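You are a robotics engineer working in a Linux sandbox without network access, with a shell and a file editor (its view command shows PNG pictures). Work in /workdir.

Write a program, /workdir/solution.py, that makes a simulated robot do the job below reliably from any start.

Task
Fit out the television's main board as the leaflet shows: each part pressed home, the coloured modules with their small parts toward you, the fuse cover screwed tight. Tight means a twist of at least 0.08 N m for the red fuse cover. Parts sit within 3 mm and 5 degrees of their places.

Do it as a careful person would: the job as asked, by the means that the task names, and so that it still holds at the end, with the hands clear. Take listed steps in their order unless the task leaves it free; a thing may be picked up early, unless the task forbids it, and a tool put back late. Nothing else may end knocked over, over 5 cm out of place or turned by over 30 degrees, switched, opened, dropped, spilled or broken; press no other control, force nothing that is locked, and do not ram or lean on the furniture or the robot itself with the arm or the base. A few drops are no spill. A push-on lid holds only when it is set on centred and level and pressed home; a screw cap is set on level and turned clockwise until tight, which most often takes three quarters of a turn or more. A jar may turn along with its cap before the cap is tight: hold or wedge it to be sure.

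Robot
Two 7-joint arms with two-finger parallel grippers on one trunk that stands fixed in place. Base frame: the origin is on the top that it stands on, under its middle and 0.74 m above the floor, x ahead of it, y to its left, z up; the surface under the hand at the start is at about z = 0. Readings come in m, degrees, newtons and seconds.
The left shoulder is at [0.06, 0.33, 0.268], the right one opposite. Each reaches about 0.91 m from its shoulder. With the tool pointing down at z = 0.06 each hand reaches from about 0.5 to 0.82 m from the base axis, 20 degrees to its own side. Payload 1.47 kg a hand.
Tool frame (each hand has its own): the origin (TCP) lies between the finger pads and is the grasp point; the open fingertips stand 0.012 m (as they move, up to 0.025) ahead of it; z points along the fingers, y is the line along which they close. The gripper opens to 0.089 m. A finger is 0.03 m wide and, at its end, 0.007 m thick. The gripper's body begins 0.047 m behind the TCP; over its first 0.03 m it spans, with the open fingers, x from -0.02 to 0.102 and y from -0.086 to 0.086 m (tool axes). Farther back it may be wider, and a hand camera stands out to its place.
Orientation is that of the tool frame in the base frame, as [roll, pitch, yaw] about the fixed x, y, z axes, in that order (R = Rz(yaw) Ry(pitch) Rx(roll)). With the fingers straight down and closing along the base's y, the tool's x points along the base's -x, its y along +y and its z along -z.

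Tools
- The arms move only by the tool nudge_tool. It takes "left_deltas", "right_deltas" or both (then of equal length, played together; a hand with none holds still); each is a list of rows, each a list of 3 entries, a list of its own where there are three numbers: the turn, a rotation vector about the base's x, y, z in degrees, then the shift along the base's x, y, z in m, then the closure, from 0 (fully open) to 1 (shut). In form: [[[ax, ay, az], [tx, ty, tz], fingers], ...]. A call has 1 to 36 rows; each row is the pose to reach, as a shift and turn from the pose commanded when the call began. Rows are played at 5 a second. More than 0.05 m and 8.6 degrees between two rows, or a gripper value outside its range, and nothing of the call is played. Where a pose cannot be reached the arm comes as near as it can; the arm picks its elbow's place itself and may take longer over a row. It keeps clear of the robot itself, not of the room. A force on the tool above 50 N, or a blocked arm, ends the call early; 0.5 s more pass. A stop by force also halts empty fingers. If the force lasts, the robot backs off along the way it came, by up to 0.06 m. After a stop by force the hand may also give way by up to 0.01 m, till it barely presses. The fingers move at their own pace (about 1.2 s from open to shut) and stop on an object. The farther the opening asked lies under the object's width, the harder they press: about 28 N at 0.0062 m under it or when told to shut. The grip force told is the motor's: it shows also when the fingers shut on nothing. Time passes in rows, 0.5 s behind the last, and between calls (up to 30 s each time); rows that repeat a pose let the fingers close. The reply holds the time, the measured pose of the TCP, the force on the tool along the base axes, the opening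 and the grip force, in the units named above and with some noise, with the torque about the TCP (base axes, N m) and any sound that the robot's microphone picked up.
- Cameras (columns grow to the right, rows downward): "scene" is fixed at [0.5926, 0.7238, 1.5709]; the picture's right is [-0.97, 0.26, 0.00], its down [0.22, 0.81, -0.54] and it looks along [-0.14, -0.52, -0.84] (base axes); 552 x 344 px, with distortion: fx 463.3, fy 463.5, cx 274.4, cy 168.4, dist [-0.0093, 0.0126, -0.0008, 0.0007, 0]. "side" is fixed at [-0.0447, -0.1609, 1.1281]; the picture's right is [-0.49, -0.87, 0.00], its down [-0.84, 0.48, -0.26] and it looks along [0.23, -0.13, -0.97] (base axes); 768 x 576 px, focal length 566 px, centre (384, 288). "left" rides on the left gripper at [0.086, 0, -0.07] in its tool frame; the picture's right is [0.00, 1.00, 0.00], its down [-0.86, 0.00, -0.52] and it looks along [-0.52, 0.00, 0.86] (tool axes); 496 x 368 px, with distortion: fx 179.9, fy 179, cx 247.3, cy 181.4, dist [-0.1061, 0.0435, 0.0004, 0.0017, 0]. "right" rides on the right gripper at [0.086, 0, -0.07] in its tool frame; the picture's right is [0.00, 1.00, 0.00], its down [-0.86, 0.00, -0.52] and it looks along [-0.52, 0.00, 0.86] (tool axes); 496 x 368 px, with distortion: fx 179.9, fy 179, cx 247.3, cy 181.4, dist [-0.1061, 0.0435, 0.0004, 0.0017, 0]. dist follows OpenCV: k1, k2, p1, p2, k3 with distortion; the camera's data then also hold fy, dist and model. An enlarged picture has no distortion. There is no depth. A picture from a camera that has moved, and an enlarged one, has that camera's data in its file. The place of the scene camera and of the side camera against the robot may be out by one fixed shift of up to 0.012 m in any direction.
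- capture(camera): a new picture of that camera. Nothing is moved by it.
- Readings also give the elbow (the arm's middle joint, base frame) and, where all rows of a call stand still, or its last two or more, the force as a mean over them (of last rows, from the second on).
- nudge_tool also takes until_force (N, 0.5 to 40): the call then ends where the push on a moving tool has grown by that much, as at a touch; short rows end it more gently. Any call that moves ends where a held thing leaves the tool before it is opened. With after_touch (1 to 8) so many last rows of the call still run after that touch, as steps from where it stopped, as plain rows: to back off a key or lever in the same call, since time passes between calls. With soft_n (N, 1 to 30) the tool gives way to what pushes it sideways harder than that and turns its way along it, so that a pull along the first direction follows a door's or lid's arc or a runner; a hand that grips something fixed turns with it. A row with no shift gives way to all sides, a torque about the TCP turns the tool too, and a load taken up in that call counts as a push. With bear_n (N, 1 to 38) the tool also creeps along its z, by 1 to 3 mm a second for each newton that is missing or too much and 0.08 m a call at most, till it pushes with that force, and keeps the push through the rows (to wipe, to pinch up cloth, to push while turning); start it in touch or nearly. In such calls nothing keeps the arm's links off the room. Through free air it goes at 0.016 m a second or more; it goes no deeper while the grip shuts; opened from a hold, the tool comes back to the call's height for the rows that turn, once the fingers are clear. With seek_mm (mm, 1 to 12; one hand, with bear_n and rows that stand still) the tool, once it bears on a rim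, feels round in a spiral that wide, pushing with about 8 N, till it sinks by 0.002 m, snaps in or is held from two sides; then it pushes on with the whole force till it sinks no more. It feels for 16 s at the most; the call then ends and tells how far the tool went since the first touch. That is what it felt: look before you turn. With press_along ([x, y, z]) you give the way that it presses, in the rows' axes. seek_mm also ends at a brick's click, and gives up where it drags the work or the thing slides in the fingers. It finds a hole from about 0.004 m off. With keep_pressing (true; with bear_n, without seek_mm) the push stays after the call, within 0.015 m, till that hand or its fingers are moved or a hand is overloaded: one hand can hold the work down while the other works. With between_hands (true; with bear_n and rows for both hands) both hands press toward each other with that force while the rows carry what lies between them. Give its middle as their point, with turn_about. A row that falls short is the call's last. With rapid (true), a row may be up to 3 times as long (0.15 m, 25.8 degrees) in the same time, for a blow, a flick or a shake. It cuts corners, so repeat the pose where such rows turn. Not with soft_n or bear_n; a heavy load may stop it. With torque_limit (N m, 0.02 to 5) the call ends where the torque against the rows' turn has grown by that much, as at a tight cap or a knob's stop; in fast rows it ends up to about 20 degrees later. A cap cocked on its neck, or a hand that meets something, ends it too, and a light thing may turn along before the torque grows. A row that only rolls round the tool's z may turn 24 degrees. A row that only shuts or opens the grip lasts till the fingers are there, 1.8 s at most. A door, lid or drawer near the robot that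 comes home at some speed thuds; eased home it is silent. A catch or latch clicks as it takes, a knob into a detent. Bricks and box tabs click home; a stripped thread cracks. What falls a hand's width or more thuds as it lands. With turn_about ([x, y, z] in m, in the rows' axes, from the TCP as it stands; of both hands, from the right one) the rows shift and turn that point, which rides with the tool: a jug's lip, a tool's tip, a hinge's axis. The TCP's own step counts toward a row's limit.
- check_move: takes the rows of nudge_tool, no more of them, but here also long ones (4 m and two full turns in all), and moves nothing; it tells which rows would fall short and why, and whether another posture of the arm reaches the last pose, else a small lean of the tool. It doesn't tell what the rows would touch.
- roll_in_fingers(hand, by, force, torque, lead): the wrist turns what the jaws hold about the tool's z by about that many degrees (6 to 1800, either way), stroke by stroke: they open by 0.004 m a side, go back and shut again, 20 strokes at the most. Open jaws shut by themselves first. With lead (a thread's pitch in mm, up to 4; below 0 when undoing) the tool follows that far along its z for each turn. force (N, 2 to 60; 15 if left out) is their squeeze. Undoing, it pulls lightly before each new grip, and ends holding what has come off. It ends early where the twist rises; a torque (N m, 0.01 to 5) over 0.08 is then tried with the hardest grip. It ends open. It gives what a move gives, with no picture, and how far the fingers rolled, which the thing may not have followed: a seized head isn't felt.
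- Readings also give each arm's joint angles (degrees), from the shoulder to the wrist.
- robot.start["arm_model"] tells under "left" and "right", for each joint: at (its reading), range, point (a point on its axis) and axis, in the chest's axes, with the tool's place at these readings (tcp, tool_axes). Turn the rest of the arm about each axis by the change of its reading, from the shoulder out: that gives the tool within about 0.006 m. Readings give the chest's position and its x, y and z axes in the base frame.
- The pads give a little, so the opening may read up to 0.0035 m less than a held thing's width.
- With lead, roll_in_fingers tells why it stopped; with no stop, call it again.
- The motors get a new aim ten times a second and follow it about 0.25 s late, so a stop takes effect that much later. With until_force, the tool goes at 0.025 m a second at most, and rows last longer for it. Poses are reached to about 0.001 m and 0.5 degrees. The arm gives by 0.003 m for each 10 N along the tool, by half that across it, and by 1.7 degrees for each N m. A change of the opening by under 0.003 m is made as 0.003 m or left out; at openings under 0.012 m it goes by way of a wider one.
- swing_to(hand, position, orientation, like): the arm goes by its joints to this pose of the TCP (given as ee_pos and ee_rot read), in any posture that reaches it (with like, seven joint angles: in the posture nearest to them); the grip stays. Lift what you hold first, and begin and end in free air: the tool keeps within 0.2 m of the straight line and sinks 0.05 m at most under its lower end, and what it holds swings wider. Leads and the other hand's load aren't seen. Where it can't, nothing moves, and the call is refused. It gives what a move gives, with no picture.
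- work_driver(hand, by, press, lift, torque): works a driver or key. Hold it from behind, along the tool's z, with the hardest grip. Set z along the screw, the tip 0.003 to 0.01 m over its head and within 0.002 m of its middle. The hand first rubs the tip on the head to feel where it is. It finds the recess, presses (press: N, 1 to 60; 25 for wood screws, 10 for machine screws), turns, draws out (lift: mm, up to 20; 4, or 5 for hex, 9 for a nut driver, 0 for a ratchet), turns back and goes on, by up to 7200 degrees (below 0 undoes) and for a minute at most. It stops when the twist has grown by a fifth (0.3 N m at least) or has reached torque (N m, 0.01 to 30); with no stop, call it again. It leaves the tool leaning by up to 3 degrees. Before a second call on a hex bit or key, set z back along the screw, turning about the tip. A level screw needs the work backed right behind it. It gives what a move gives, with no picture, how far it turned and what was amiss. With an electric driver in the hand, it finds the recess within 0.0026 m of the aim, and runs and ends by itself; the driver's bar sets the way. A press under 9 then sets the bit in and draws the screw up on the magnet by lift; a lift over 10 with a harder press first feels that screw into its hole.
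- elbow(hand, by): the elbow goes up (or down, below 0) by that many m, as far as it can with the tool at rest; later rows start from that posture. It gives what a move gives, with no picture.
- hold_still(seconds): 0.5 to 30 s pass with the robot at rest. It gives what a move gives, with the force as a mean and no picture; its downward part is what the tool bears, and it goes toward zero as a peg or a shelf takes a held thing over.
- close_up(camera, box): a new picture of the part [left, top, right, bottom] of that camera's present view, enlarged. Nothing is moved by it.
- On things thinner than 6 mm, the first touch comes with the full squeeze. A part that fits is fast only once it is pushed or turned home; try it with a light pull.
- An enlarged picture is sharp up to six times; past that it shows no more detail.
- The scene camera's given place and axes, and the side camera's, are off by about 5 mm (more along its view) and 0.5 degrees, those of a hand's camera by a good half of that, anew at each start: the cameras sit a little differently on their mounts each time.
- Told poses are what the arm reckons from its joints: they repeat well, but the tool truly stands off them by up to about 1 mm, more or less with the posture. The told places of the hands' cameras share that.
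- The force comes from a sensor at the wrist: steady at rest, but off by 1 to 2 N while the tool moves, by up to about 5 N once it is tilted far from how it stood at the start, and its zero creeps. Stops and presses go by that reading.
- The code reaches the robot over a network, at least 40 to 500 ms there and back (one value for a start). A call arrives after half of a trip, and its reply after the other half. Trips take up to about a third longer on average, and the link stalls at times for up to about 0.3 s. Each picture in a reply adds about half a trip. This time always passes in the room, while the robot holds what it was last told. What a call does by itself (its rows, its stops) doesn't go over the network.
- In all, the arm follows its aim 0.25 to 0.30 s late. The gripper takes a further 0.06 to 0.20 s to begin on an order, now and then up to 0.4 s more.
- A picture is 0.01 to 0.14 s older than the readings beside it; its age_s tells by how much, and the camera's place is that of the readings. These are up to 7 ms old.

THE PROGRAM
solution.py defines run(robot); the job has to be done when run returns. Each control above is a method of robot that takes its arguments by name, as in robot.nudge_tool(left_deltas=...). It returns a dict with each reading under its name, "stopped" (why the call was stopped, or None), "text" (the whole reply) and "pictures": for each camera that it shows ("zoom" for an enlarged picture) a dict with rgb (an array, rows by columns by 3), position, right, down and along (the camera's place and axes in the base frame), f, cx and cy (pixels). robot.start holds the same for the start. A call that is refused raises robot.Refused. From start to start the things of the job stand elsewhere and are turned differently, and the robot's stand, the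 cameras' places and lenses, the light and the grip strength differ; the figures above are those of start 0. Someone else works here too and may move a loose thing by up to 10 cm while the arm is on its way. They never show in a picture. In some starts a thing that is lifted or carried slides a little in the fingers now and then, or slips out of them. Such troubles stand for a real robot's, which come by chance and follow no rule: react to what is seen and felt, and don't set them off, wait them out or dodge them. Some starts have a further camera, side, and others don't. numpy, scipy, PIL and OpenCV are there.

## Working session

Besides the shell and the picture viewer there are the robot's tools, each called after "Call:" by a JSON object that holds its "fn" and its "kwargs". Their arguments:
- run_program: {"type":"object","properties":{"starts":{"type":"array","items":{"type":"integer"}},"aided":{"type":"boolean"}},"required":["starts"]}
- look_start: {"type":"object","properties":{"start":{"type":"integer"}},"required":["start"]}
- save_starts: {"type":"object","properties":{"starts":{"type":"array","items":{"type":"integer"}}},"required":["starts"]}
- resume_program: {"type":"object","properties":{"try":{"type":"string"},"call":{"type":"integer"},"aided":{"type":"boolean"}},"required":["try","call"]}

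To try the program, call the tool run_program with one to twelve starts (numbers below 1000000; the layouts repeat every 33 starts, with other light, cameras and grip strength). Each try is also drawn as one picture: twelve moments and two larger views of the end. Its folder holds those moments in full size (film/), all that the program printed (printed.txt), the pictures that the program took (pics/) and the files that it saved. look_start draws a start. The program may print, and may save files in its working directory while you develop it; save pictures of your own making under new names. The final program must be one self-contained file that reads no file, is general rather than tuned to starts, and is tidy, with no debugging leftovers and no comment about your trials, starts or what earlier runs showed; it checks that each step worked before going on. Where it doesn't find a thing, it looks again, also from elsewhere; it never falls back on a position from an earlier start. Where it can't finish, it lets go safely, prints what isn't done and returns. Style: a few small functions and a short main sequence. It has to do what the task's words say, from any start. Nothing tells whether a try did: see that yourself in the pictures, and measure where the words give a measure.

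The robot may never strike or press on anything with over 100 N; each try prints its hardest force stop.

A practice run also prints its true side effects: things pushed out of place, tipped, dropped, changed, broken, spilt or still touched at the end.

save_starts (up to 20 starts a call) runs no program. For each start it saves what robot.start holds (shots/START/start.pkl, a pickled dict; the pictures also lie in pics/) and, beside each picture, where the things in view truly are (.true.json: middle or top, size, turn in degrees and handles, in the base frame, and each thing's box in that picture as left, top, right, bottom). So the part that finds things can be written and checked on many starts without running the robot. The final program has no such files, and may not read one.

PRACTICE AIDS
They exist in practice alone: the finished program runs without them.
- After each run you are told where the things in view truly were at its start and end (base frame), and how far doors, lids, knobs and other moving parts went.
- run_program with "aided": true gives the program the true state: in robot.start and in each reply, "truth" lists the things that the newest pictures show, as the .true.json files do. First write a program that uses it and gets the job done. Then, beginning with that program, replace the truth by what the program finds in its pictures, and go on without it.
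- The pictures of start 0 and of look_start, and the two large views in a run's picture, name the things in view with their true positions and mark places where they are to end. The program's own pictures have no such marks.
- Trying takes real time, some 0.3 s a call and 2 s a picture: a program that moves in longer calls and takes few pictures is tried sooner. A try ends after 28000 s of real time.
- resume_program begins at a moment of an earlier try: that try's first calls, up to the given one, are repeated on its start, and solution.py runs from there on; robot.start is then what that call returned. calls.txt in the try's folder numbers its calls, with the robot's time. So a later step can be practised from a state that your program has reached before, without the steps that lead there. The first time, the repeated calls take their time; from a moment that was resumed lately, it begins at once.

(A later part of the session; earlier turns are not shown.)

View /workdir/dev/m.png

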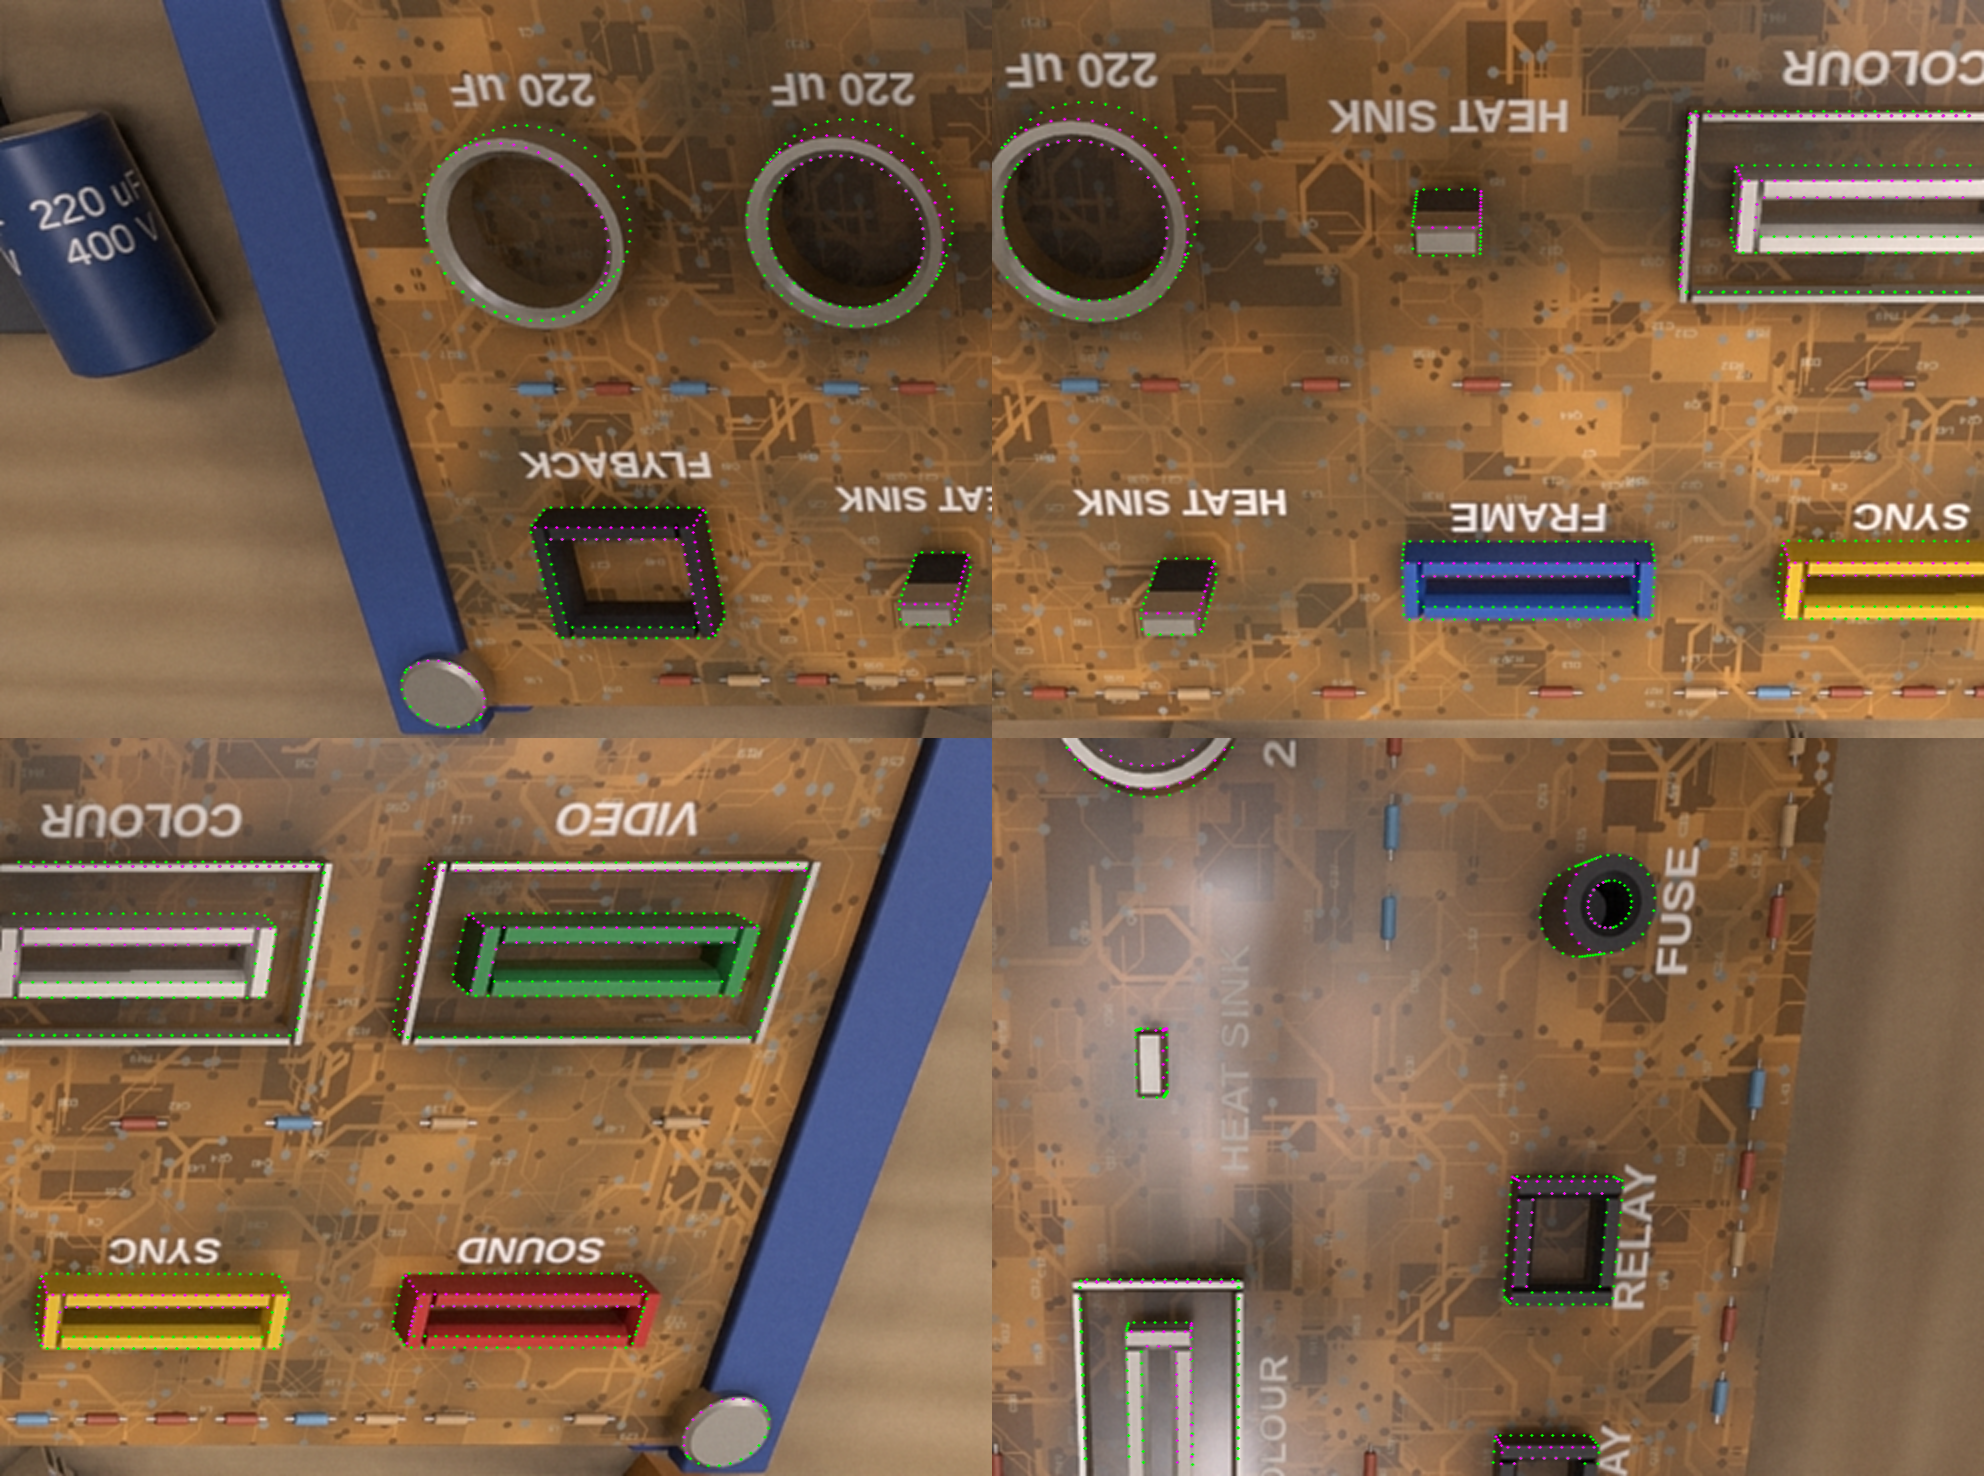

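```bash
cd /workdir && ls -la . src dev runs | head -100 && cat src/00_head.py src/10_geometry.py src/30_vision.py
```

```text
.:
total 40
drwxr-xr-x  8 agent agent 4096 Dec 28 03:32 .
drwxr-xr-x 22 root  root  4096 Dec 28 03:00 ..
drwxr-xr-x  2 agent agent 4096 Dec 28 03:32 dev
drwxr-xr-x  2 agent agent 4096 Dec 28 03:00 pics
drwxr-xr-x 10 agent agent 4096 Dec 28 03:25 runs
drwxr-xr-x 35 agent agent 4096 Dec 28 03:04 shots
-rw-r--r--  1 agent agent 5615 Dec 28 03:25 solution.py
drwxr-xr-x  2 agent agent 4096 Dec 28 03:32 src
drwxr-xr-x  3 agent agent 4096 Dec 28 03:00 start0

dev:
total 89404
drwxr-xr-x 2 agent agent     4096 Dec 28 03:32 .
drwxr-xr-x 8 agent agent     4096 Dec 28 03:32 ..
-rw-r--r-- 1 agent agent     3287 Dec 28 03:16 ba.py
-rw-r--r-- 1 agent agent     2573 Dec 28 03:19 ba2.py
-rw-r--r-- 1 agent agent 28889072 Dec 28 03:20 boardviews.pkl
-rw-r--r-- 1 agent agent     1553 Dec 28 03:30 caps.py
-rw-r--r-- 1 agent agent 56356709 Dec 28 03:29 carve.pkl
-rw-r--r-- 1 agent agent     2626 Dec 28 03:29 carve.py
-rw-r--r-- 1 agent agent     3849 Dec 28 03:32 core.py
-rw-r--r-- 1 agent agent     2056 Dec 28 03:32 fit_board.py
-rw-r--r-- 1 agent agent    99645 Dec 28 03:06 layouts.png
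-rw-r--r-- 1 agent agent      872 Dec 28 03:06 layouts.py
-rw-r--r-- 1 agent agent     3181 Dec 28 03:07 lib0.py
-rw-r--r-- 1 agent agent  3669525 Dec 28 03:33 m.png
-rw-r--r-- 1 agent agent  2446938 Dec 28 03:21 m2.png
-rw-r--r-- 1 agent agent     1216 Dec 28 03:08 mont.py
-rw-r--r-- 1 agent agent     1413 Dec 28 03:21 ortho.py
-rw-r--r-- 1 agent agent     1427 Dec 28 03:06 plot_layouts.py
-rw-r--r-- 1 agent agent      796 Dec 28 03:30 room.py
-rw-r--r-- 1 agent agent      730 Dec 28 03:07 s1.py
-rw-r--r-- 1 agent agent     1055 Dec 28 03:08 s2.py
-rw-r--r-- 1 agent agent     1208 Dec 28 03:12 s3.py
-rw-r--r-- 1 agent agent     1278 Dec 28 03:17 s4.py
-rw-r--r-- 1 agent agent     1447 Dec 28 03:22 s5.py
-rw-r--r-- 1 agent agent     2434 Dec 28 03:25 s6.py

runs:
total 40
drwxr-xr-x 10 agent agent 4096 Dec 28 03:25 .
drwxr-xr-x  8 agent agent 4096 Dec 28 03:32 ..
drwxr-xr-x  3 agent agent 4096 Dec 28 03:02 002_start1
drwxr-xr-x  4 agent agent 4096 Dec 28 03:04 004_start0
drwxr-xr-x  4 agent agent 4096 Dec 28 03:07 005_start0
drwxr-xr-x  4 agent agent 4096 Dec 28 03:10 006_start0
drwxr-xr-x  4 agent agent 4096 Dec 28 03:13 007_start0
drwxr-xr-x  4 agent agent 4096 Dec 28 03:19 008_start0
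drwxr-xr-x  4 agent agent 4096 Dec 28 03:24 009_start0
drwxr-xr-x  4 agent agent 4096 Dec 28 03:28 010_start0

src:
total 28
drwxr-xr-x 2 agent agent 4096 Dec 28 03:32 .
drwxr-xr-x 8 agent agent 4096 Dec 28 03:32 ..
-rw-r--r-- 1 agent agent  200 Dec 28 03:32 00_head.py
-rw-r--r-- 1 agent agent 5145 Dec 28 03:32 10_geometry.py
-rw-r--r-- 1 agent agent 5097 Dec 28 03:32 30_vision.py
"""Fit out the television's main board in the leaflet's order."""
import itertools
from dataclasses import dataclass, field

import cv2
import numpy as np
from scipy.spatial.transform import Rotation
# ---------------------------------------------------------------- poses and solids

MM = 0.001
X, Y, Z = np.eye(3)


def unit(v):
    return v / np.maximum(np.linalg.norm(v, axis=-1, keepdims=True), 1e-12)


def pose(at=(0, 0, 0), axes=np.eye(3)):
    out = np.eye(4)
    out[:3, :3], out[:3, 3] = axes, at
    return out


def turn(axis, degrees):
    return pose(axes=Rotation.from_rotvec(np.radians(degrees) * np.asarray(axis)).as_matrix())


def inverse(T):
    return pose(-T[:3, :3].T @ T[:3, 3], T[:3, :3].T)


def apply(T, points):
    return np.asarray(points) @ T[:3, :3].T + T[:3, 3]


def displaced(T, step):
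    """T shifted by step[:3] and turned about its own origin by the rotation vector step[3:], in outer axes."""
    return pose(T[:3, 3] + step[:3], Rotation.from_rotvec(step[3:]).as_matrix() @ T[:3, :3])


def step_between(A, B):
    return np.r_[B[:3, 3] - A[:3, 3], Rotation.from_matrix(B[:3, :3] @ A[:3, :3].T).as_rotvec()]


def spread(shift_mm, degrees):
    """How far a pose may be out: three shifts and three turns."""
    return np.r_[np.ones(3) * shift_mm * MM, np.radians(np.ones(3) * degrees)]


class Solid:
    """A convex body between two polygons (mm), with its faces for ray casting and its edges for matching."""

    def __init__(self, colour, low, high, bevel=0.0, smooth=False):
        self.colour, self.bevel = colour, bevel * MM
        low, high = np.array(low, float) * MM, np.array(high, float) * MM
        self.corners = np.vstack([low, high])
        self.middle = (self.corners.min(0) + self.corners.max(0)) / 2
        self.half = np.ptp(self.corners, axis=0) / 2
        n = len(low)
        sides = unit(np.cross(np.roll(low, -1, 0) - low, high - low))
        lid = unit(np.cross(low[1] - low[0], low[2] - low[1]))
        self.normals = np.vstack([sides, -lid, lid])
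        self.offsets = (self.normals * np.vstack([low, low[0], high[0]])).sum(1)
        rows = []
        for i in range(n):
            j = (i + 1) % n
            for a, b, face, soft in ((low[i], low[j], -lid, 0), (high[i], high[j], lid, 0),
                                     (low[i], high[i], sides[i - 1], smooth)):
                count = int(np.clip(np.round(np.linalg.norm(b - a) / (2 * MM)), smooth, 30))
                rows += [np.r_[a + (b - a) * (k + 0.5) / count, unit(b - a), sides[i], face, soft]
                         for k in range(count)]
        self.edges = np.array(rows)

    def depth(self, eye, rays):
        """Where each ray enters, in units of its length; inf for a miss."""
        slope = rays @ self.normals.T
        reach = (self.offsets - self.normals @ eye) / np.where(np.abs(slope) < 1e-12, 1e-12, slope)
        enter = np.where(slope <= -1e-12, reach, -np.inf).max(1)
        leave = np.where(slope > -1e-12, reach, np.inf).min(1)
        return np.where((enter <= leave) & (enter > 0), enter, np.inf)

    def outline(self, eye):
        """Points and directions of the edges that face the eye, and which of them are contours."""
        point, along, one, other, soft = np.split(self.edges, [3, 6, 9, 12], axis=1)
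        faces = [((eye - point) * normal).sum(1) > 0 for normal in (one, other)]
        contour = faces[0] != faces[1]
        keep = contour | (faces[0] & (soft[:, 0] == 0))
        outward = unit(np.cross(along, eye - point))
        outward *= np.sign((outward * (one + other)).sum(1, keepdims=True))
        outward = np.where(contour[:, None], outward, unit(one + other))
        core = (one + other) / (1 + (one * other).sum(1, keepdims=True))
        return point[keep], (self.bevel * (outward - core))[keep], along[keep], contour[keep]


def span(extent):
    return (-extent / 2, extent / 2) if np.isscalar(extent) else extent


def block(colour, x, y, z, at=(0, 0), bevel=0.0):
    """A box; each extent is a range, or a size about the middle."""
    (x0, x1), (y0, y1) = np.add(span(x), at[0]), np.add(span(y), at[1])
    low, high = ([(x0, y0, h), (x1, y0, h), (x1, y1, h), (x0, y1, h)] for h in span(z))
    return Solid(colour, low, high, bevel)


def drum(colour, diameter, z, at=(0, 0), bevel=0.0, top=None):
    """An upright cylinder, or a cone that narrows to the diameter top."""
    angles = np.arange(24) * np.pi / 12
    circle = np.c_[np.cos(angles), np.sin(angles)] * 1.004 / 2
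    low, high = (np.c_[circle * d + at, np.full(24, h)] for d, h in zip((diameter, top or diameter), z))
    return Solid(colour, low, high, bevel, smooth=True)


def cast(bodies, eye, rays):
    """Depth and colour of the first solid on each ray; bodies are (solids, pose) pairs."""
    depth, colour = np.full(len(rays), np.inf), np.full(len(rays), -1)
    lengths = np.linalg.norm(rays, axis=1)
    for solids, T in bodies:
        start, ways = apply(inverse(T), eye), rays @ T[:3, :3]
        for solid in solids:
            to = solid.middle - start
            near = np.flatnonzero(to @ to - (ways @ to / lengths) ** 2 <= solid.half @ solid.half)
            found = solid.depth(start, ways[near])
            first = found < depth[near]
            depth[near[first]], colour[near[first]] = found[first], solid.colour
    return depth, colour
# ---------------------------------------------------------------- pictures

class View:
    """An enlarged (so undistorted) picture and the pose of its camera."""

    def __init__(self, picture, mount=np.eye(4)):
        axes = Rotation.from_matrix(np.column_stack([picture[k] for k in ("right", "down", "along")]))
        self.told = pose(picture["position"], axes.as_matrix())
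        self.pose = self.told @ mount
        self.f, self.centre = picture["f"], np.array([picture["cx"], picture["cy"]])
        self.rgb = picture["rgb"]
        self.size = np.array(self.rgb.shape[1::-1])
        level = cv2.GaussianBlur(np.log(self.rgb.astype(np.float32) + 25), (0, 0), 0.8)
        self.slopes = [cv2.Scharr(level, -1, *order, scale=1 / 32) for order in ((1, 0), (0, 1))]

    @property
    def eye(self):
        return self.pose[:3, 3]

    def project(self, points):
        local = apply(inverse(self.pose), points)
        return local[..., :2] / np.maximum(local[..., 2:], 1e-6) * self.f + self.centre

    def rays(self, pixels):
        return np.c_[(pixels - self.centre) / self.f, np.ones(len(pixels))] @ self.pose[:3, :3].T

    def shows(self, pixels, border=2):
        return ((pixels > border) & (pixels < self.size - 1 - border)).all(-1)


def sample(image, pixels):
    return cv2.remap(image, pixels.astype(np.float32), None, cv2.INTER_LINEAR, borderMode=cv2.BORDER_REPLICATE)


def visible_edges(view, solids, T, others):
    """Edge points of the solids (their own frame) that the view shows, with directions and weights."""
    eye = apply(inverse(T), view.eye)
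    point, inset, along, contour = (np.concatenate(a) for a in zip(*(s.outline(eye) for s in solids)))
    keep = np.flatnonzero(view.shows(view.project(apply(T, point)), 4))
    rays = apply(T, point[keep]) - view.eye
    depth, _ = cast([(solids, T), *others], view.eye, rays)
    keep = keep[(1 - depth) * np.linalg.norm(rays, axis=1) < 0.3 * MM]
    return (point + inset)[keep], along[keep], np.where(contour[keep], 1.0, 0.5)


def edge_steps(view, points, along, reach):
    """Search across each edge point: its pixel and normal, and the place and strength of the steps found."""
    pixels = view.project(points)
    tangent = unit(view.project(points + along * 0.1 * MM) - pixels)
    normal = tangent[:, ::-1] * [1, -1]
    offsets = np.arange(-reach - 1, reach + 2)
    lines = pixels[:, None] + offsets[:, None] * normal[:, None]
    du, dv = (sum(sample(image, lines + k * tangent[:, None]) for k in (-2, 0, 2)) / 3 for image in view.slopes)
    across, lengthwise = (((du * way[:, :1, None] + dv * way[:, 1:, None]) ** 2).sum(2) for way in (normal, tangent))
    step = np.sqrt(np.maximum(across - 3 * lengthwise, 0))
    before, here, after = step[:, :-2], step[:, 1:-1], step[:, 2:]
    peak = (here > before) & (here >= after)
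    where = offsets[1:-1] + peak * 0.5 * (before - after) / np.minimum(before - 2 * here + after, -1e-9)
    return pixels, normal, where, peak * here ** 2 / (here ** 2 + 0.03 ** 2)


def align(solids, T, shots, leeway, reaches=(4, 2, 1)):
    """Move a model onto the edges in the shots, (view, other bodies) pairs, searching so many mm around them.

    Returns the pose and the share of the model's edges that was found."""
    prior = T
    for reach in reaches:
        marks = []
        for view, others in shots:
            points, along, weight = visible_edges(view, solids, T, others)
            if len(points) > 5:
                per_mm = MM * view.f / np.linalg.norm(apply(T, points) - view.eye, axis=1).mean()
                width = max(2, round(reach * per_mm))
                marks.append((view, points, weight, width,
                              *edge_steps(view, apply(T, points), along @ T[:3, :3].T, width)))
        if not marks:
            return T, 0.0
        for narrow in (0.6, 0.5, 0.4, 0.35, 0.3, 0.3):
            normal_matrix, pull = np.diag(leeway ** -2.0), step_between(T, prior) / leeway ** 2
            found = total = 0.0
            for view, points, weight, width, pixels, normal, where, strength in marks:
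                world, sigma = apply(T, points), max(0.7, narrow * width)
                now = view.project(world)
                miss = where - ((now - pixels) * normal).sum(1, keepdims=True)
                share = strength * np.exp(-0.5 * (miss / sigma) ** 2)
                support = share.sum(1)
                miss = (share * miss).sum(1) / (support + 1e-9)
                trust = weight * support / (support + 0.15) / (2 * sigma) ** 2
                gradient = np.c_[normal * view.f, -(normal * (now - view.centre)).sum(1)] @ view.pose[:3, :3].T
                gradient /= (world - view.eye) @ view.pose[:3, 2:3]
                jacobian = np.c_[gradient, np.cross(world - T[:3, 3], gradient)]
                normal_matrix += jacobian.T @ (jacobian * trust[:, None])
                pull += jacobian.T @ (miss * trust)
                found, total = found + weight @ share.max(1), total + weight.sum()
            T = displaced(T, np.linalg.solve(normal_matrix, pull))
    return T, found / total
```

```bash
cd /workdir && cat dev/core.py dev/lib0.py dev/fit_board.py dev/mont.py dev/layouts.py dev/room.py dev/carve.py
```

```text
import glob,json,pickle,sys,time
sys.path.insert(0,'/workdir/dev')
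for _f in sorted(glob.glob('/workdir/src/[0-8]*.py')): exec(compile(open(_f).read(),_f,'exec'))
from mont import mont
np.set_printoptions(precision=4,suppress=True,linewidth=200)
def pic(f):
    d=json.load(open(f[:-4]+'.json')); d['rgb']=cv2.imread(f)[...,::-1].copy(); return d
def draw(view,bodies,K=2,others=(),crop=None):
    im=cv2.resize(view.rgb[...,::-1],None,fx=K,fy=K,interpolation=cv2.INTER_CUBIC); allp=[]
    for solids,T in bodies:
        p,a,w=visible_edges(view,solids,T,others)
        uv=(view.project(apply(T,p))+0.5)*K-0.5; allp+=list(uv)
        for q,ww in zip(uv,w): cv2.circle(im,tuple(int(round(c*16)) for c in q),14,(0,255,0) if ww>.7 else (255,0,255),-1,cv2.LINE_AA,4)
    if crop and allp:
        lo=np.maximum(np.min(allp,0)-crop,0).astype(int); hi=(np.max(allp,0)+crop).astype(int); im=im[lo[1]:hi[1],lo[0]:hi[0]]
    return im
def fit_dims(make,dims,items,sig=3.0,reaches=(2,1,1,0.6),fixed=(),leeway=None,verbose=True):
    """items: list of [T,views]; make(dims)->solids. Joint fit of dims and each item's pose."""
    keys=[k for k in dims if k not in fixed]; dims=dict(dims); d0=dict(dims); n=len(keys)
    leeway=spread([5,5,0.3],[.1,.1,5]) if leeway is None else leeway; T0=[it[0] for it in items]
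    for reach in reaches:
        base=make(dims); pert=[make({**dims,k:dims[k]+1e-3}) for k in keys]; rows=[]
        for ii,(T,views) in enumerate(items):
            for v in views:
                eye=apply(inverse(T),v.eye)
                def pts(solids):
                    out=[]
                    for s,b in zip(solids,base):
                        if s.edges.shape!=b.edges.shape: s=b
                        o=s.outline(eye); ob=b.outline(eye)
                        if len(o[0])!=len(ob[0]): o=ob
                        out.append(o[0]+o[1])
                    return np.concatenate(out)
                allp=pts(base); p,a,w=visible_edges(v,base,T,getattr(v,'others',()))
                if len(p)<5: continue
                from scipy.spatial import cKDTree
                idx=cKDTree(allp).query(p)[1]
                per=MM*v.f/np.linalg.norm(apply(T,p)-v.eye,axis=1).mean(); width=max(2,round(reach*per))
                pix,nor,where,st=edge_steps(v,apply(T,p),a@T[:3,:3].T,width)
                J=np.zeros((len(p),n+6*len(items)))
                for j in range(n):
                    ch=[i for i,(s,b) in enumerate(zip(pert[j],base)) if s.edges.shape!=b.edges.shape or s.bevel!=b.bevel or not np.array_equal(s.edges,b.edges)]
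                    if ch: J[:,j]=((v.project(apply(T,pts([pert[j][i] if i in ch else base[i] for i in range(len(base))])[idx]))-pix)*nor).sum(1)/1e-3
                for j in range(6): J[:,n+6*ii+j]=((v.project(apply(displaced(T,np.eye(6)[j]*1e-6),p))-pix)*nor).sum(1)/1e-6
                rows.append((J,where,st,w,width))
        x=np.zeros(n+6*len(items)); pw=np.r_[np.full(n,sig),np.tile(leeway,len(items))]**-2.
        xp=np.r_[[d0[k]-dims[k] for k in keys],np.concatenate([step_between(it[0],t0) for it,t0 in zip(items,T0)])]
        for narrow in (.6,.5,.4,.35,.3,.3,.3,.3):
            A=np.diag(pw); b=pw*(xp-x); fs=0;tt=0
            for J,where,st,w,width in rows:
                sg=max(.7,narrow*width); miss=where-(J@x)[:,None]; sh=st*np.exp(-.5*(miss/sg)**2); su=sh.sum(1); m=(sh*miss).sum(1)/(su+1e-9); tr=w*su/(su+.15)/(2*sg)**2
                A+=J.T@(J*tr[:,None]); b+=J.T@(m*tr); fs+=w@sh.max(1); tt+=w.sum()
            x+=np.linalg.solve(A,b)
        for j,k in enumerate(keys): dims[k]+=x[j]
        for ii,it in enumerate(items): it[0]=displaced(it[0],x[n+6*ii:n+6*ii+6])
    sd=np.sqrt(np.diag(np.linalg.inv(A)))
    if verbose: print('support %.2f'%(fs/tt),' '.join('%s=%.2f%s'%(k,dims[k],'?' if sd[j]>0.3 else '') for j,k in enumerate(keys)))
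    return dims
import json, pickle, numpy as np, cv2
from scipy.spatial.transform import Rotation as Rot
np.set_printoptions(precision=4, suppress=True, linewidth=160)
CAM_P=np.array([0.086,0,-0.07]); 
_a=np.array([-0.5178,0,0.8555]); CAM_R=np.column_stack([[0,1,0],np.cross(_a,[0,1,0]),_a])
def rz(a): return Rot.from_euler('z',a,degrees=True).as_matrix()
def ry(a): return Rot.from_euler('y',a,degrees=True).as_matrix()
def rx(a): return Rot.from_euler('x',a,degrees=True).as_matrix()
DOWN=np.diag([-1.,1,-1])
class Hand:
    def __init__(s,robot,name):
        s.robot=robot; s.name=name; s.take(robot.start); s.p=s.mp.copy(); s.R=s.mR.copy(); s.g=0.
    def take(s,r):
        s.r=r; n=s.name
        s.mp=np.array(r[n+'_ee_pos']); s.mR=Rot.from_euler('xyz',r[n+'_ee_rot'],degrees=True).as_matrix()
        s.f=np.array(r[n+'_contact_force']); s.w=r[n+'_opening']; s.q=np.array(r[n+'_joint angles']); s.tq=np.array(r[n+'_torque'])
    def rows(s,p,R,g,step=0.04,astep=8):
        rv=Rot.from_matrix(R@s.R.T).as_rotvec(degrees=True); d=p-s.p
        n=max(1,int(np.ceil(max(np.linalg.norm(d)/step,np.linalg.norm(rv)/astep))))
        return [[(rv*i/n).tolist(),(d*i/n).tolist(),g] for i in range(1,n+1)]
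    def move(s,p=None,R=None,g=None,step=0.04,astep=8,hold=0,quiet=False,**kw):
        p=s.p if p is None else np.array(p,float); R=s.R if R is None else R; g=s.g if g is None else g
        rows=s.rows(p,R,g,step,astep)
        if len(rows)+hold>36:
            rv=Rot.from_matrix(R@s.R.T).as_rotvec()
            s.move((s.p+p)/2,Rot.from_rotvec(rv/2).as_matrix()@s.R,g,step,astep,**kw); return s.move(p,R,g,step,astep,hold,**kw)
        rows+=[rows[-1]]*hold
        r=s.robot.nudge_tool(**{s.name+'_deltas':rows},**kw); s.take(r); s.g=g
        if r['stopped'] or np.linalg.norm(s.mp-p)>0.004 or kw:
            if not quiet: print('MOVE',s.name,'stopped',r['stopped'],'err',s.mp-p,s.extra(r))
        if r['stopped'] or np.linalg.norm(s.mp-p)>0.02: s.p=s.mp.copy(); s.R=s.mR.copy()
        else: s.p=p; s.R=R
        return r
    def extra(s,r): return [l for l in r['text'].split('\n') if not l.startswith(('left_','right_','chest','t:'))]
    def swing(s,p,R,like=None):
        kw={} if like is None else {'like':list(map(float,like))}
        r=s.robot.swing_to(hand=s.name,position=list(map(float,p)),orientation=Rot.from_matrix(R).as_euler('xyz',degrees=True).tolist(),**kw)
        s.take(r); s.p=np.array(p,float); s.R=R; return r
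    def campose(s,target,dist,yaw,tilt,aim=(0,0)):
        """tool turned by yaw about z and leaned by tilt about its y (tilt 31 looks straight down)"""
        R=rz(yaw)@DOWN@ry(tilt); Rc=R@CAM_R
        v=np.array([aim[0],aim[1],1.]); v/=np.linalg.norm(v)
        return np.array(target)-Rc@v*dist-R@CAM_P,R
    def zoom(s,target,half):
        Rc=s.mR@CAM_R; c=Rc.T@(np.array(target)-s.mp-s.mR@CAM_P)
        x,y=c[:2]/c[2]; r2=x*x+y*y; k=1-0.1061*r2+0.0435*r2*r2
        u,v=247.3+179.9*x*k,181.4+179*y*k; h=179.9*half/c[2]
        box=[u-h*1.348,v-h,u+h*1.348,v+h]
        box=[max(0,box[0]),max(0,box[1]),min(496,box[2]),min(368,box[3])]
        return s.robot.close_up(camera=s.name,box=[int(round(b)) for b in box])['pictures']['zoom']
from core import *
V,x=pickle.load(open('/workdir/dev/boardviews.pkl','rb'))
views=[]
for d in V:
    v=View(d); v.pose=pose(d['p'],d['R']); views.append(v)
B=pose([0.31,-0.29,0])
def collar(d):
    return [block(0,d['ox'],d['oy'],(29,d['h'])),block(0,d['ix'],d['iy'],(d['h']-0.01,d['h']+0.01))]
def ring(d): return [drum(0,d['o'],(29,d['h'])),drum(0,d['i'],(d['h']-.01,d['h']+.01))]
def tab(d): return [block(0,d['ox'],d['oy'],(29,d['h']))]
def screw(d): return [drum(0,d['o'],(d['l'],d['h']),bevel=0.6)]
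S={'red':(72.4,125.5,collar,dict(ox=11.4,oy=44,ix=6.6,iy=39,h=36)),'yellow':(72.7,58.5,collar,dict(ox=11.4,oy=44,ix=6.6,iy=39,h=36)),'blue':(72.7,-8.8,collar,dict(ox=11.4,oy=44,ix=6.6,iy=39,h=36)),
'green':(5.3,122.3,collar,dict(ox=11.4,oy=44,ix=6.6,iy=39,h=36)),'white':(5.5,45.3,collar,dict(ox=11.4,oy=44,ix=6.6,iy=39,h=36)),
'can1':(5.2,121,collar,dict(ox=30,oy=60,ix=27.6,iy=57.6,h=35)),'can2':(5.4,44.7,collar,dict(ox=30,oy=60,ix=27.6,iy=57.6,h=35)),
'fly':(73,-127.5,collar,dict(ox=24,oy=30,ix=19,iy=25,h=36)),'tuner':(-66,120.5,collar,dict(ox=13.6,oy=52,ix=8.6,iy=47,h=36)),
'rel1':(-66,56.2,collar,dict(ox=17.6,oy=21,ix=12.6,iy=16,h=36)),'rel2':(-66,8.8,collar,dict(ox=17.6,oy=21,ix=12.6,iy=16,h=36)),'pow':(-65.5,-119,collar,dict(ox=28,oy=34,ix=23,iy=29,h=36)),
'cap1':(5.6,-79,ring,dict(o=31.6,i=28,h=38)),'cap2':(5.8,-131.7,ring,dict(o=31.6,i=28,h=38)),'fuse':(-66,-45.7,ring,dict(o=13,i=7,h=46)),
'hs1':(73,-69,tab,dict(ox=4,oy=9.6,h=47)),'hs2':(5.5,-21.6,tab,dict(ox=4,oy=9.6,h=47)),
's1':(97,168,screw,dict(o=15.5,l=37,h=40)),'s2':(-97,168,screw,dict(o=15.5,l=37,h=40)),'s3':(97,-168,screw,dict(o=15.5,l=37,h=40)),'s4':(-97,-168,screw,dict(o=15.5,l=37,h=40))}
ims=[];bodies=[]
for k,(u,w,mk,d) in S.items():
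    it=[[B@pose([u*MM,w*MM,0]),views]]; print(k,end=' ')
    d=fit_dims(mk,d,it,reaches=(3,2,1,0.6),leeway=spread([3,3,.001],[.001,.001,.001]),verbose=False)
    print((it[0][0][:2,3]-B[:2,3])*1000,{a:round(float(b),2) for a,b in d.items()}); bodies.append((mk(d),it[0][0]))
mont([draw(views[i],bodies) for i in (7,9,11,20)],2)
import sys,cv2,numpy as np,glob
def mont(files,cols,out='/workdir/dev/m.png',rot=False,scale=1):
    T=[]
    for f in files:
        im=cv2.imread(f) if isinstance(f,str) else f
        if rot: im=cv2.rotate(im,cv2.ROTATE_180)
        if scale!=1: im=cv2.resize(im,None,fx=scale,fy=scale,interpolation=cv2.INTER_AREA if scale<1 else cv2.INTER_CUBIC)
        im=im.copy()
        if isinstance(f,str): cv2.putText(im,f.split('/')[-1][:3],(3,15),0,.5,(0,255,255),1)
        T.append(im)
    h=max(t.shape[0] for t in T); w=max(t.shape[1] for t in T)
    T=[cv2.copyMakeBorder(t,0,h-t.shape[0],0,w-t.shape[1],cv2.BORDER_CONSTANT) for t in T]
    while len(T)%cols: T.append(np.zeros_like(T[0]))
    cv2.imwrite(out,np.vstack([np.hstack(T[i:i+cols]) for i in range(0,len(T),cols)]))
if __name__=='__main__':
    run,cols=sys.argv[1],int(sys.argv[2]); rot='r' in sys.argv[4:]; sc=[float(a[1:]) for a in sys.argv[4:] if a.startswith('s')]
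    ids=[]
    for a in sys.argv[3].split(','):
        ids+=list(range(int(a.split('-')[0]),int(a.split('-')[-1])+1))
    d=glob.glob(f'/workdir/runs/{run}*')[0]
    mont([f for i in ids for f in sorted(glob.glob(f'{d}/pics/{i:03d}_*.png'))],cols,rot=rot,scale=sc[0] if sc else 1)
import json,glob,collections,pickle,numpy as np,cv2
def things(s):
    th={}
    for f in glob.glob(f'/workdir/shots/{s}/pics/*.true.json'):
        for t in json.load(open(f))['things']:
            th[(t['name'],tuple(t['centre']))]=t
    return list(th.values())
if __name__=='__main__':
    names=collections.Counter()
    for s in range(33):
        T=things(s)
        for t in T: names[(t['name'],tuple(t['size']),t['tilt'])]+=1
        red=[t for t in T if t['name'].startswith('red pl')][0]
        odd=[(t['name'][:8],t['tilt'],t['foot_top_z']) for t in T if ('plug' not in t['name'] and 'long fuse' not in t['name'] and (t['tilt'] not in (0,90) or abs(t['foot_top_z'][0])>0.0005 or abs(t['foot_top_z'][1]-(t['size'][1] if t['tilt']==90 else t['size'][2]))>0.0015))]
        print(s,red['centre'],red['yaw'],odd)
    for k,v in sorted(names.items()): print(k,v)
import sys; sys.path.insert(0,'/workdir/dev')
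from ortho import *
from layouts import things
from mont import mont
def board(s): 
    r=[t for t in things(s) if t['name'].startswith('red pl')][0]['centre']; return np.array([r[0]+0.013,r[1]-0.282,0])
if __name__=='__main__':
    st=[];S=1000
    for s in range(33):
        d=load(f'shots/{s}/pics/000_side.png')
        if d['p'][2]<1: continue
        st.append(rect(d,board(s)+[0.6,1.0,0],[0,-1,0],[-1,0,0],(1800,1100),S))
    st=np.array(st); N=len(st)
    white=(st.min(-1)>170)&(st.max(-1).astype(int)-st.min(-1)<35); st[white]=0
    n=(st.max(-1)==0).sum(0); st.sort(0); idx=np.minimum(n+(N-n)//2,N-1)
    im=np.take_along_axis(st,idx[None,...,None].repeat(3,-1),0)[0]
    cv2.imwrite('dev/m.png',grid(im,S,1.0,-1,0.6,-1,step=0.05,lab=2))
import sys; sys.path.insert(0,'/workdir/dev')
from ortho import *
from mont import mont
PT=np.array([[0,0,0],[0,0,0],[0,0,.293],[.0525,0,.293],[-.025,0,.6355],[-.025,0,.6355],[-.101,0,.7325]])
AX=np.array([[0,0,1],[0,1,0]]*3+[[0,0,1]],float)
def frames(q,hand):
    sg=np.array([-1,1,-1,1,-1,1,-1]) if hand=='left' else np.ones(7)
    R=np.eye(3); t=np.array([.06,.33 if hand=='left' else -.33,.268]); out=[(R,t)]
    for j in range(7):
        r=Rot.from_rotvec(AX[j]*np.radians(q[j]*sg[j])).as_matrix(); t=t+R@(PT[j]-r@PT[j]); R=R@r; out.append((R,t))
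    return out
if __name__=='__main__':
    D=[pickle.load(open(f'shots/{s}/start.pkl','rb')) for s in range(33)]
    st=0.006
    rng={0:((-.13,.13),(-.13,.13),(-.27,-.09)),1:((-.13,.13),(-.13,.15),(-.13,.09)),2:((-.13,.13),(-.13,.15),(-.09,.22)),3:((-.1,.15),(-.13,.13),(.18,.38)),4:((-.12,.15),(-.15,.15),(.22,.50)),5:((-.14,.1),(-.13,.15),(.45,.71)),6:((-.19,.06),(-.13,.13),(.54,.74)),7:((-.23,.03),(-.12,.12),(.70,.90))}
    out={}
    for hand in ('right','left'):
      T=[]
      for k,r in rng.items():
        g=np.stack(np.meshgrid(*[np.arange(a,b,st) for a,b in r],indexing='ij'),-1); P=g.reshape(-1,3); bad=np.zeros(len(P)); n=np.zeros(len(P))
        for d in D:
            R,t=frames(d[hand+'_joint angles'],hand)[k]; W=P@R.T+t
            for c in ('side','scene'):
                v=d['pictures'][c]
                if 'mask' not in v:
                    im=v['rgb'].astype(float)+1; wh=np.median(im[im.sum(2)>np.percentile(im.sum(2),96)],0); im/=wh
                    sat=1-im.min(2)/im.max(2); v['mask']=((sat>0.27)&(im.max(2)>0.3))|((im.max(2)<0.42)&(k!=7))
                X=(W-v['position'])@np.array([v['right'],v['down'],v['along']]).T
                u=np.round(X[:,0]/X[:,2]*v['f']+v['cx']).astype(int); w=np.round(X[:,1]/X[:,2]*v['f']+v['cy']).astype(int)
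                h_,w_=v['mask'].shape; ok=(u>=0)&(u<w_)&(w>=0)&(w<h_)&(X[:,2]>0.1)
                bad[ok]+=v['mask'][w[ok],u[ok]]; n+=ok
        fr=(bad/np.maximum(n,1)).reshape(g.shape[:3]); out[hand,k]=(g,fr)
      S=1000/0.6
      for ax in (1,0):
        im=np.zeros((int(1.2*S),int(.42*S),3),np.uint8)
        for k in rng:
            g,fr=out[hand,k]; P=g[fr<0.13]; col=[(255,128,128),(128,255,128),(128,128,255),(255,255,100)][k%4]
            for p in np.unique(P[:,[1-ax,2]].round(4),axis=0): cv2.circle(im,(int((p[0]+.24)*S),int((p[1]+.28)*S)),3,col,-1)
        T.append(cv2.rotate(grid(im,S,-.24,1,-.28,1,step=0.02,lab=2),cv2.ROTATE_90_COUNTERCLOCKWISE))
      out[hand]=T
    mont(out['right']+out['left'][1:],1,scale=0.7)
    pickle.dump(out,open('dev/carve.pkl','wb'))
```

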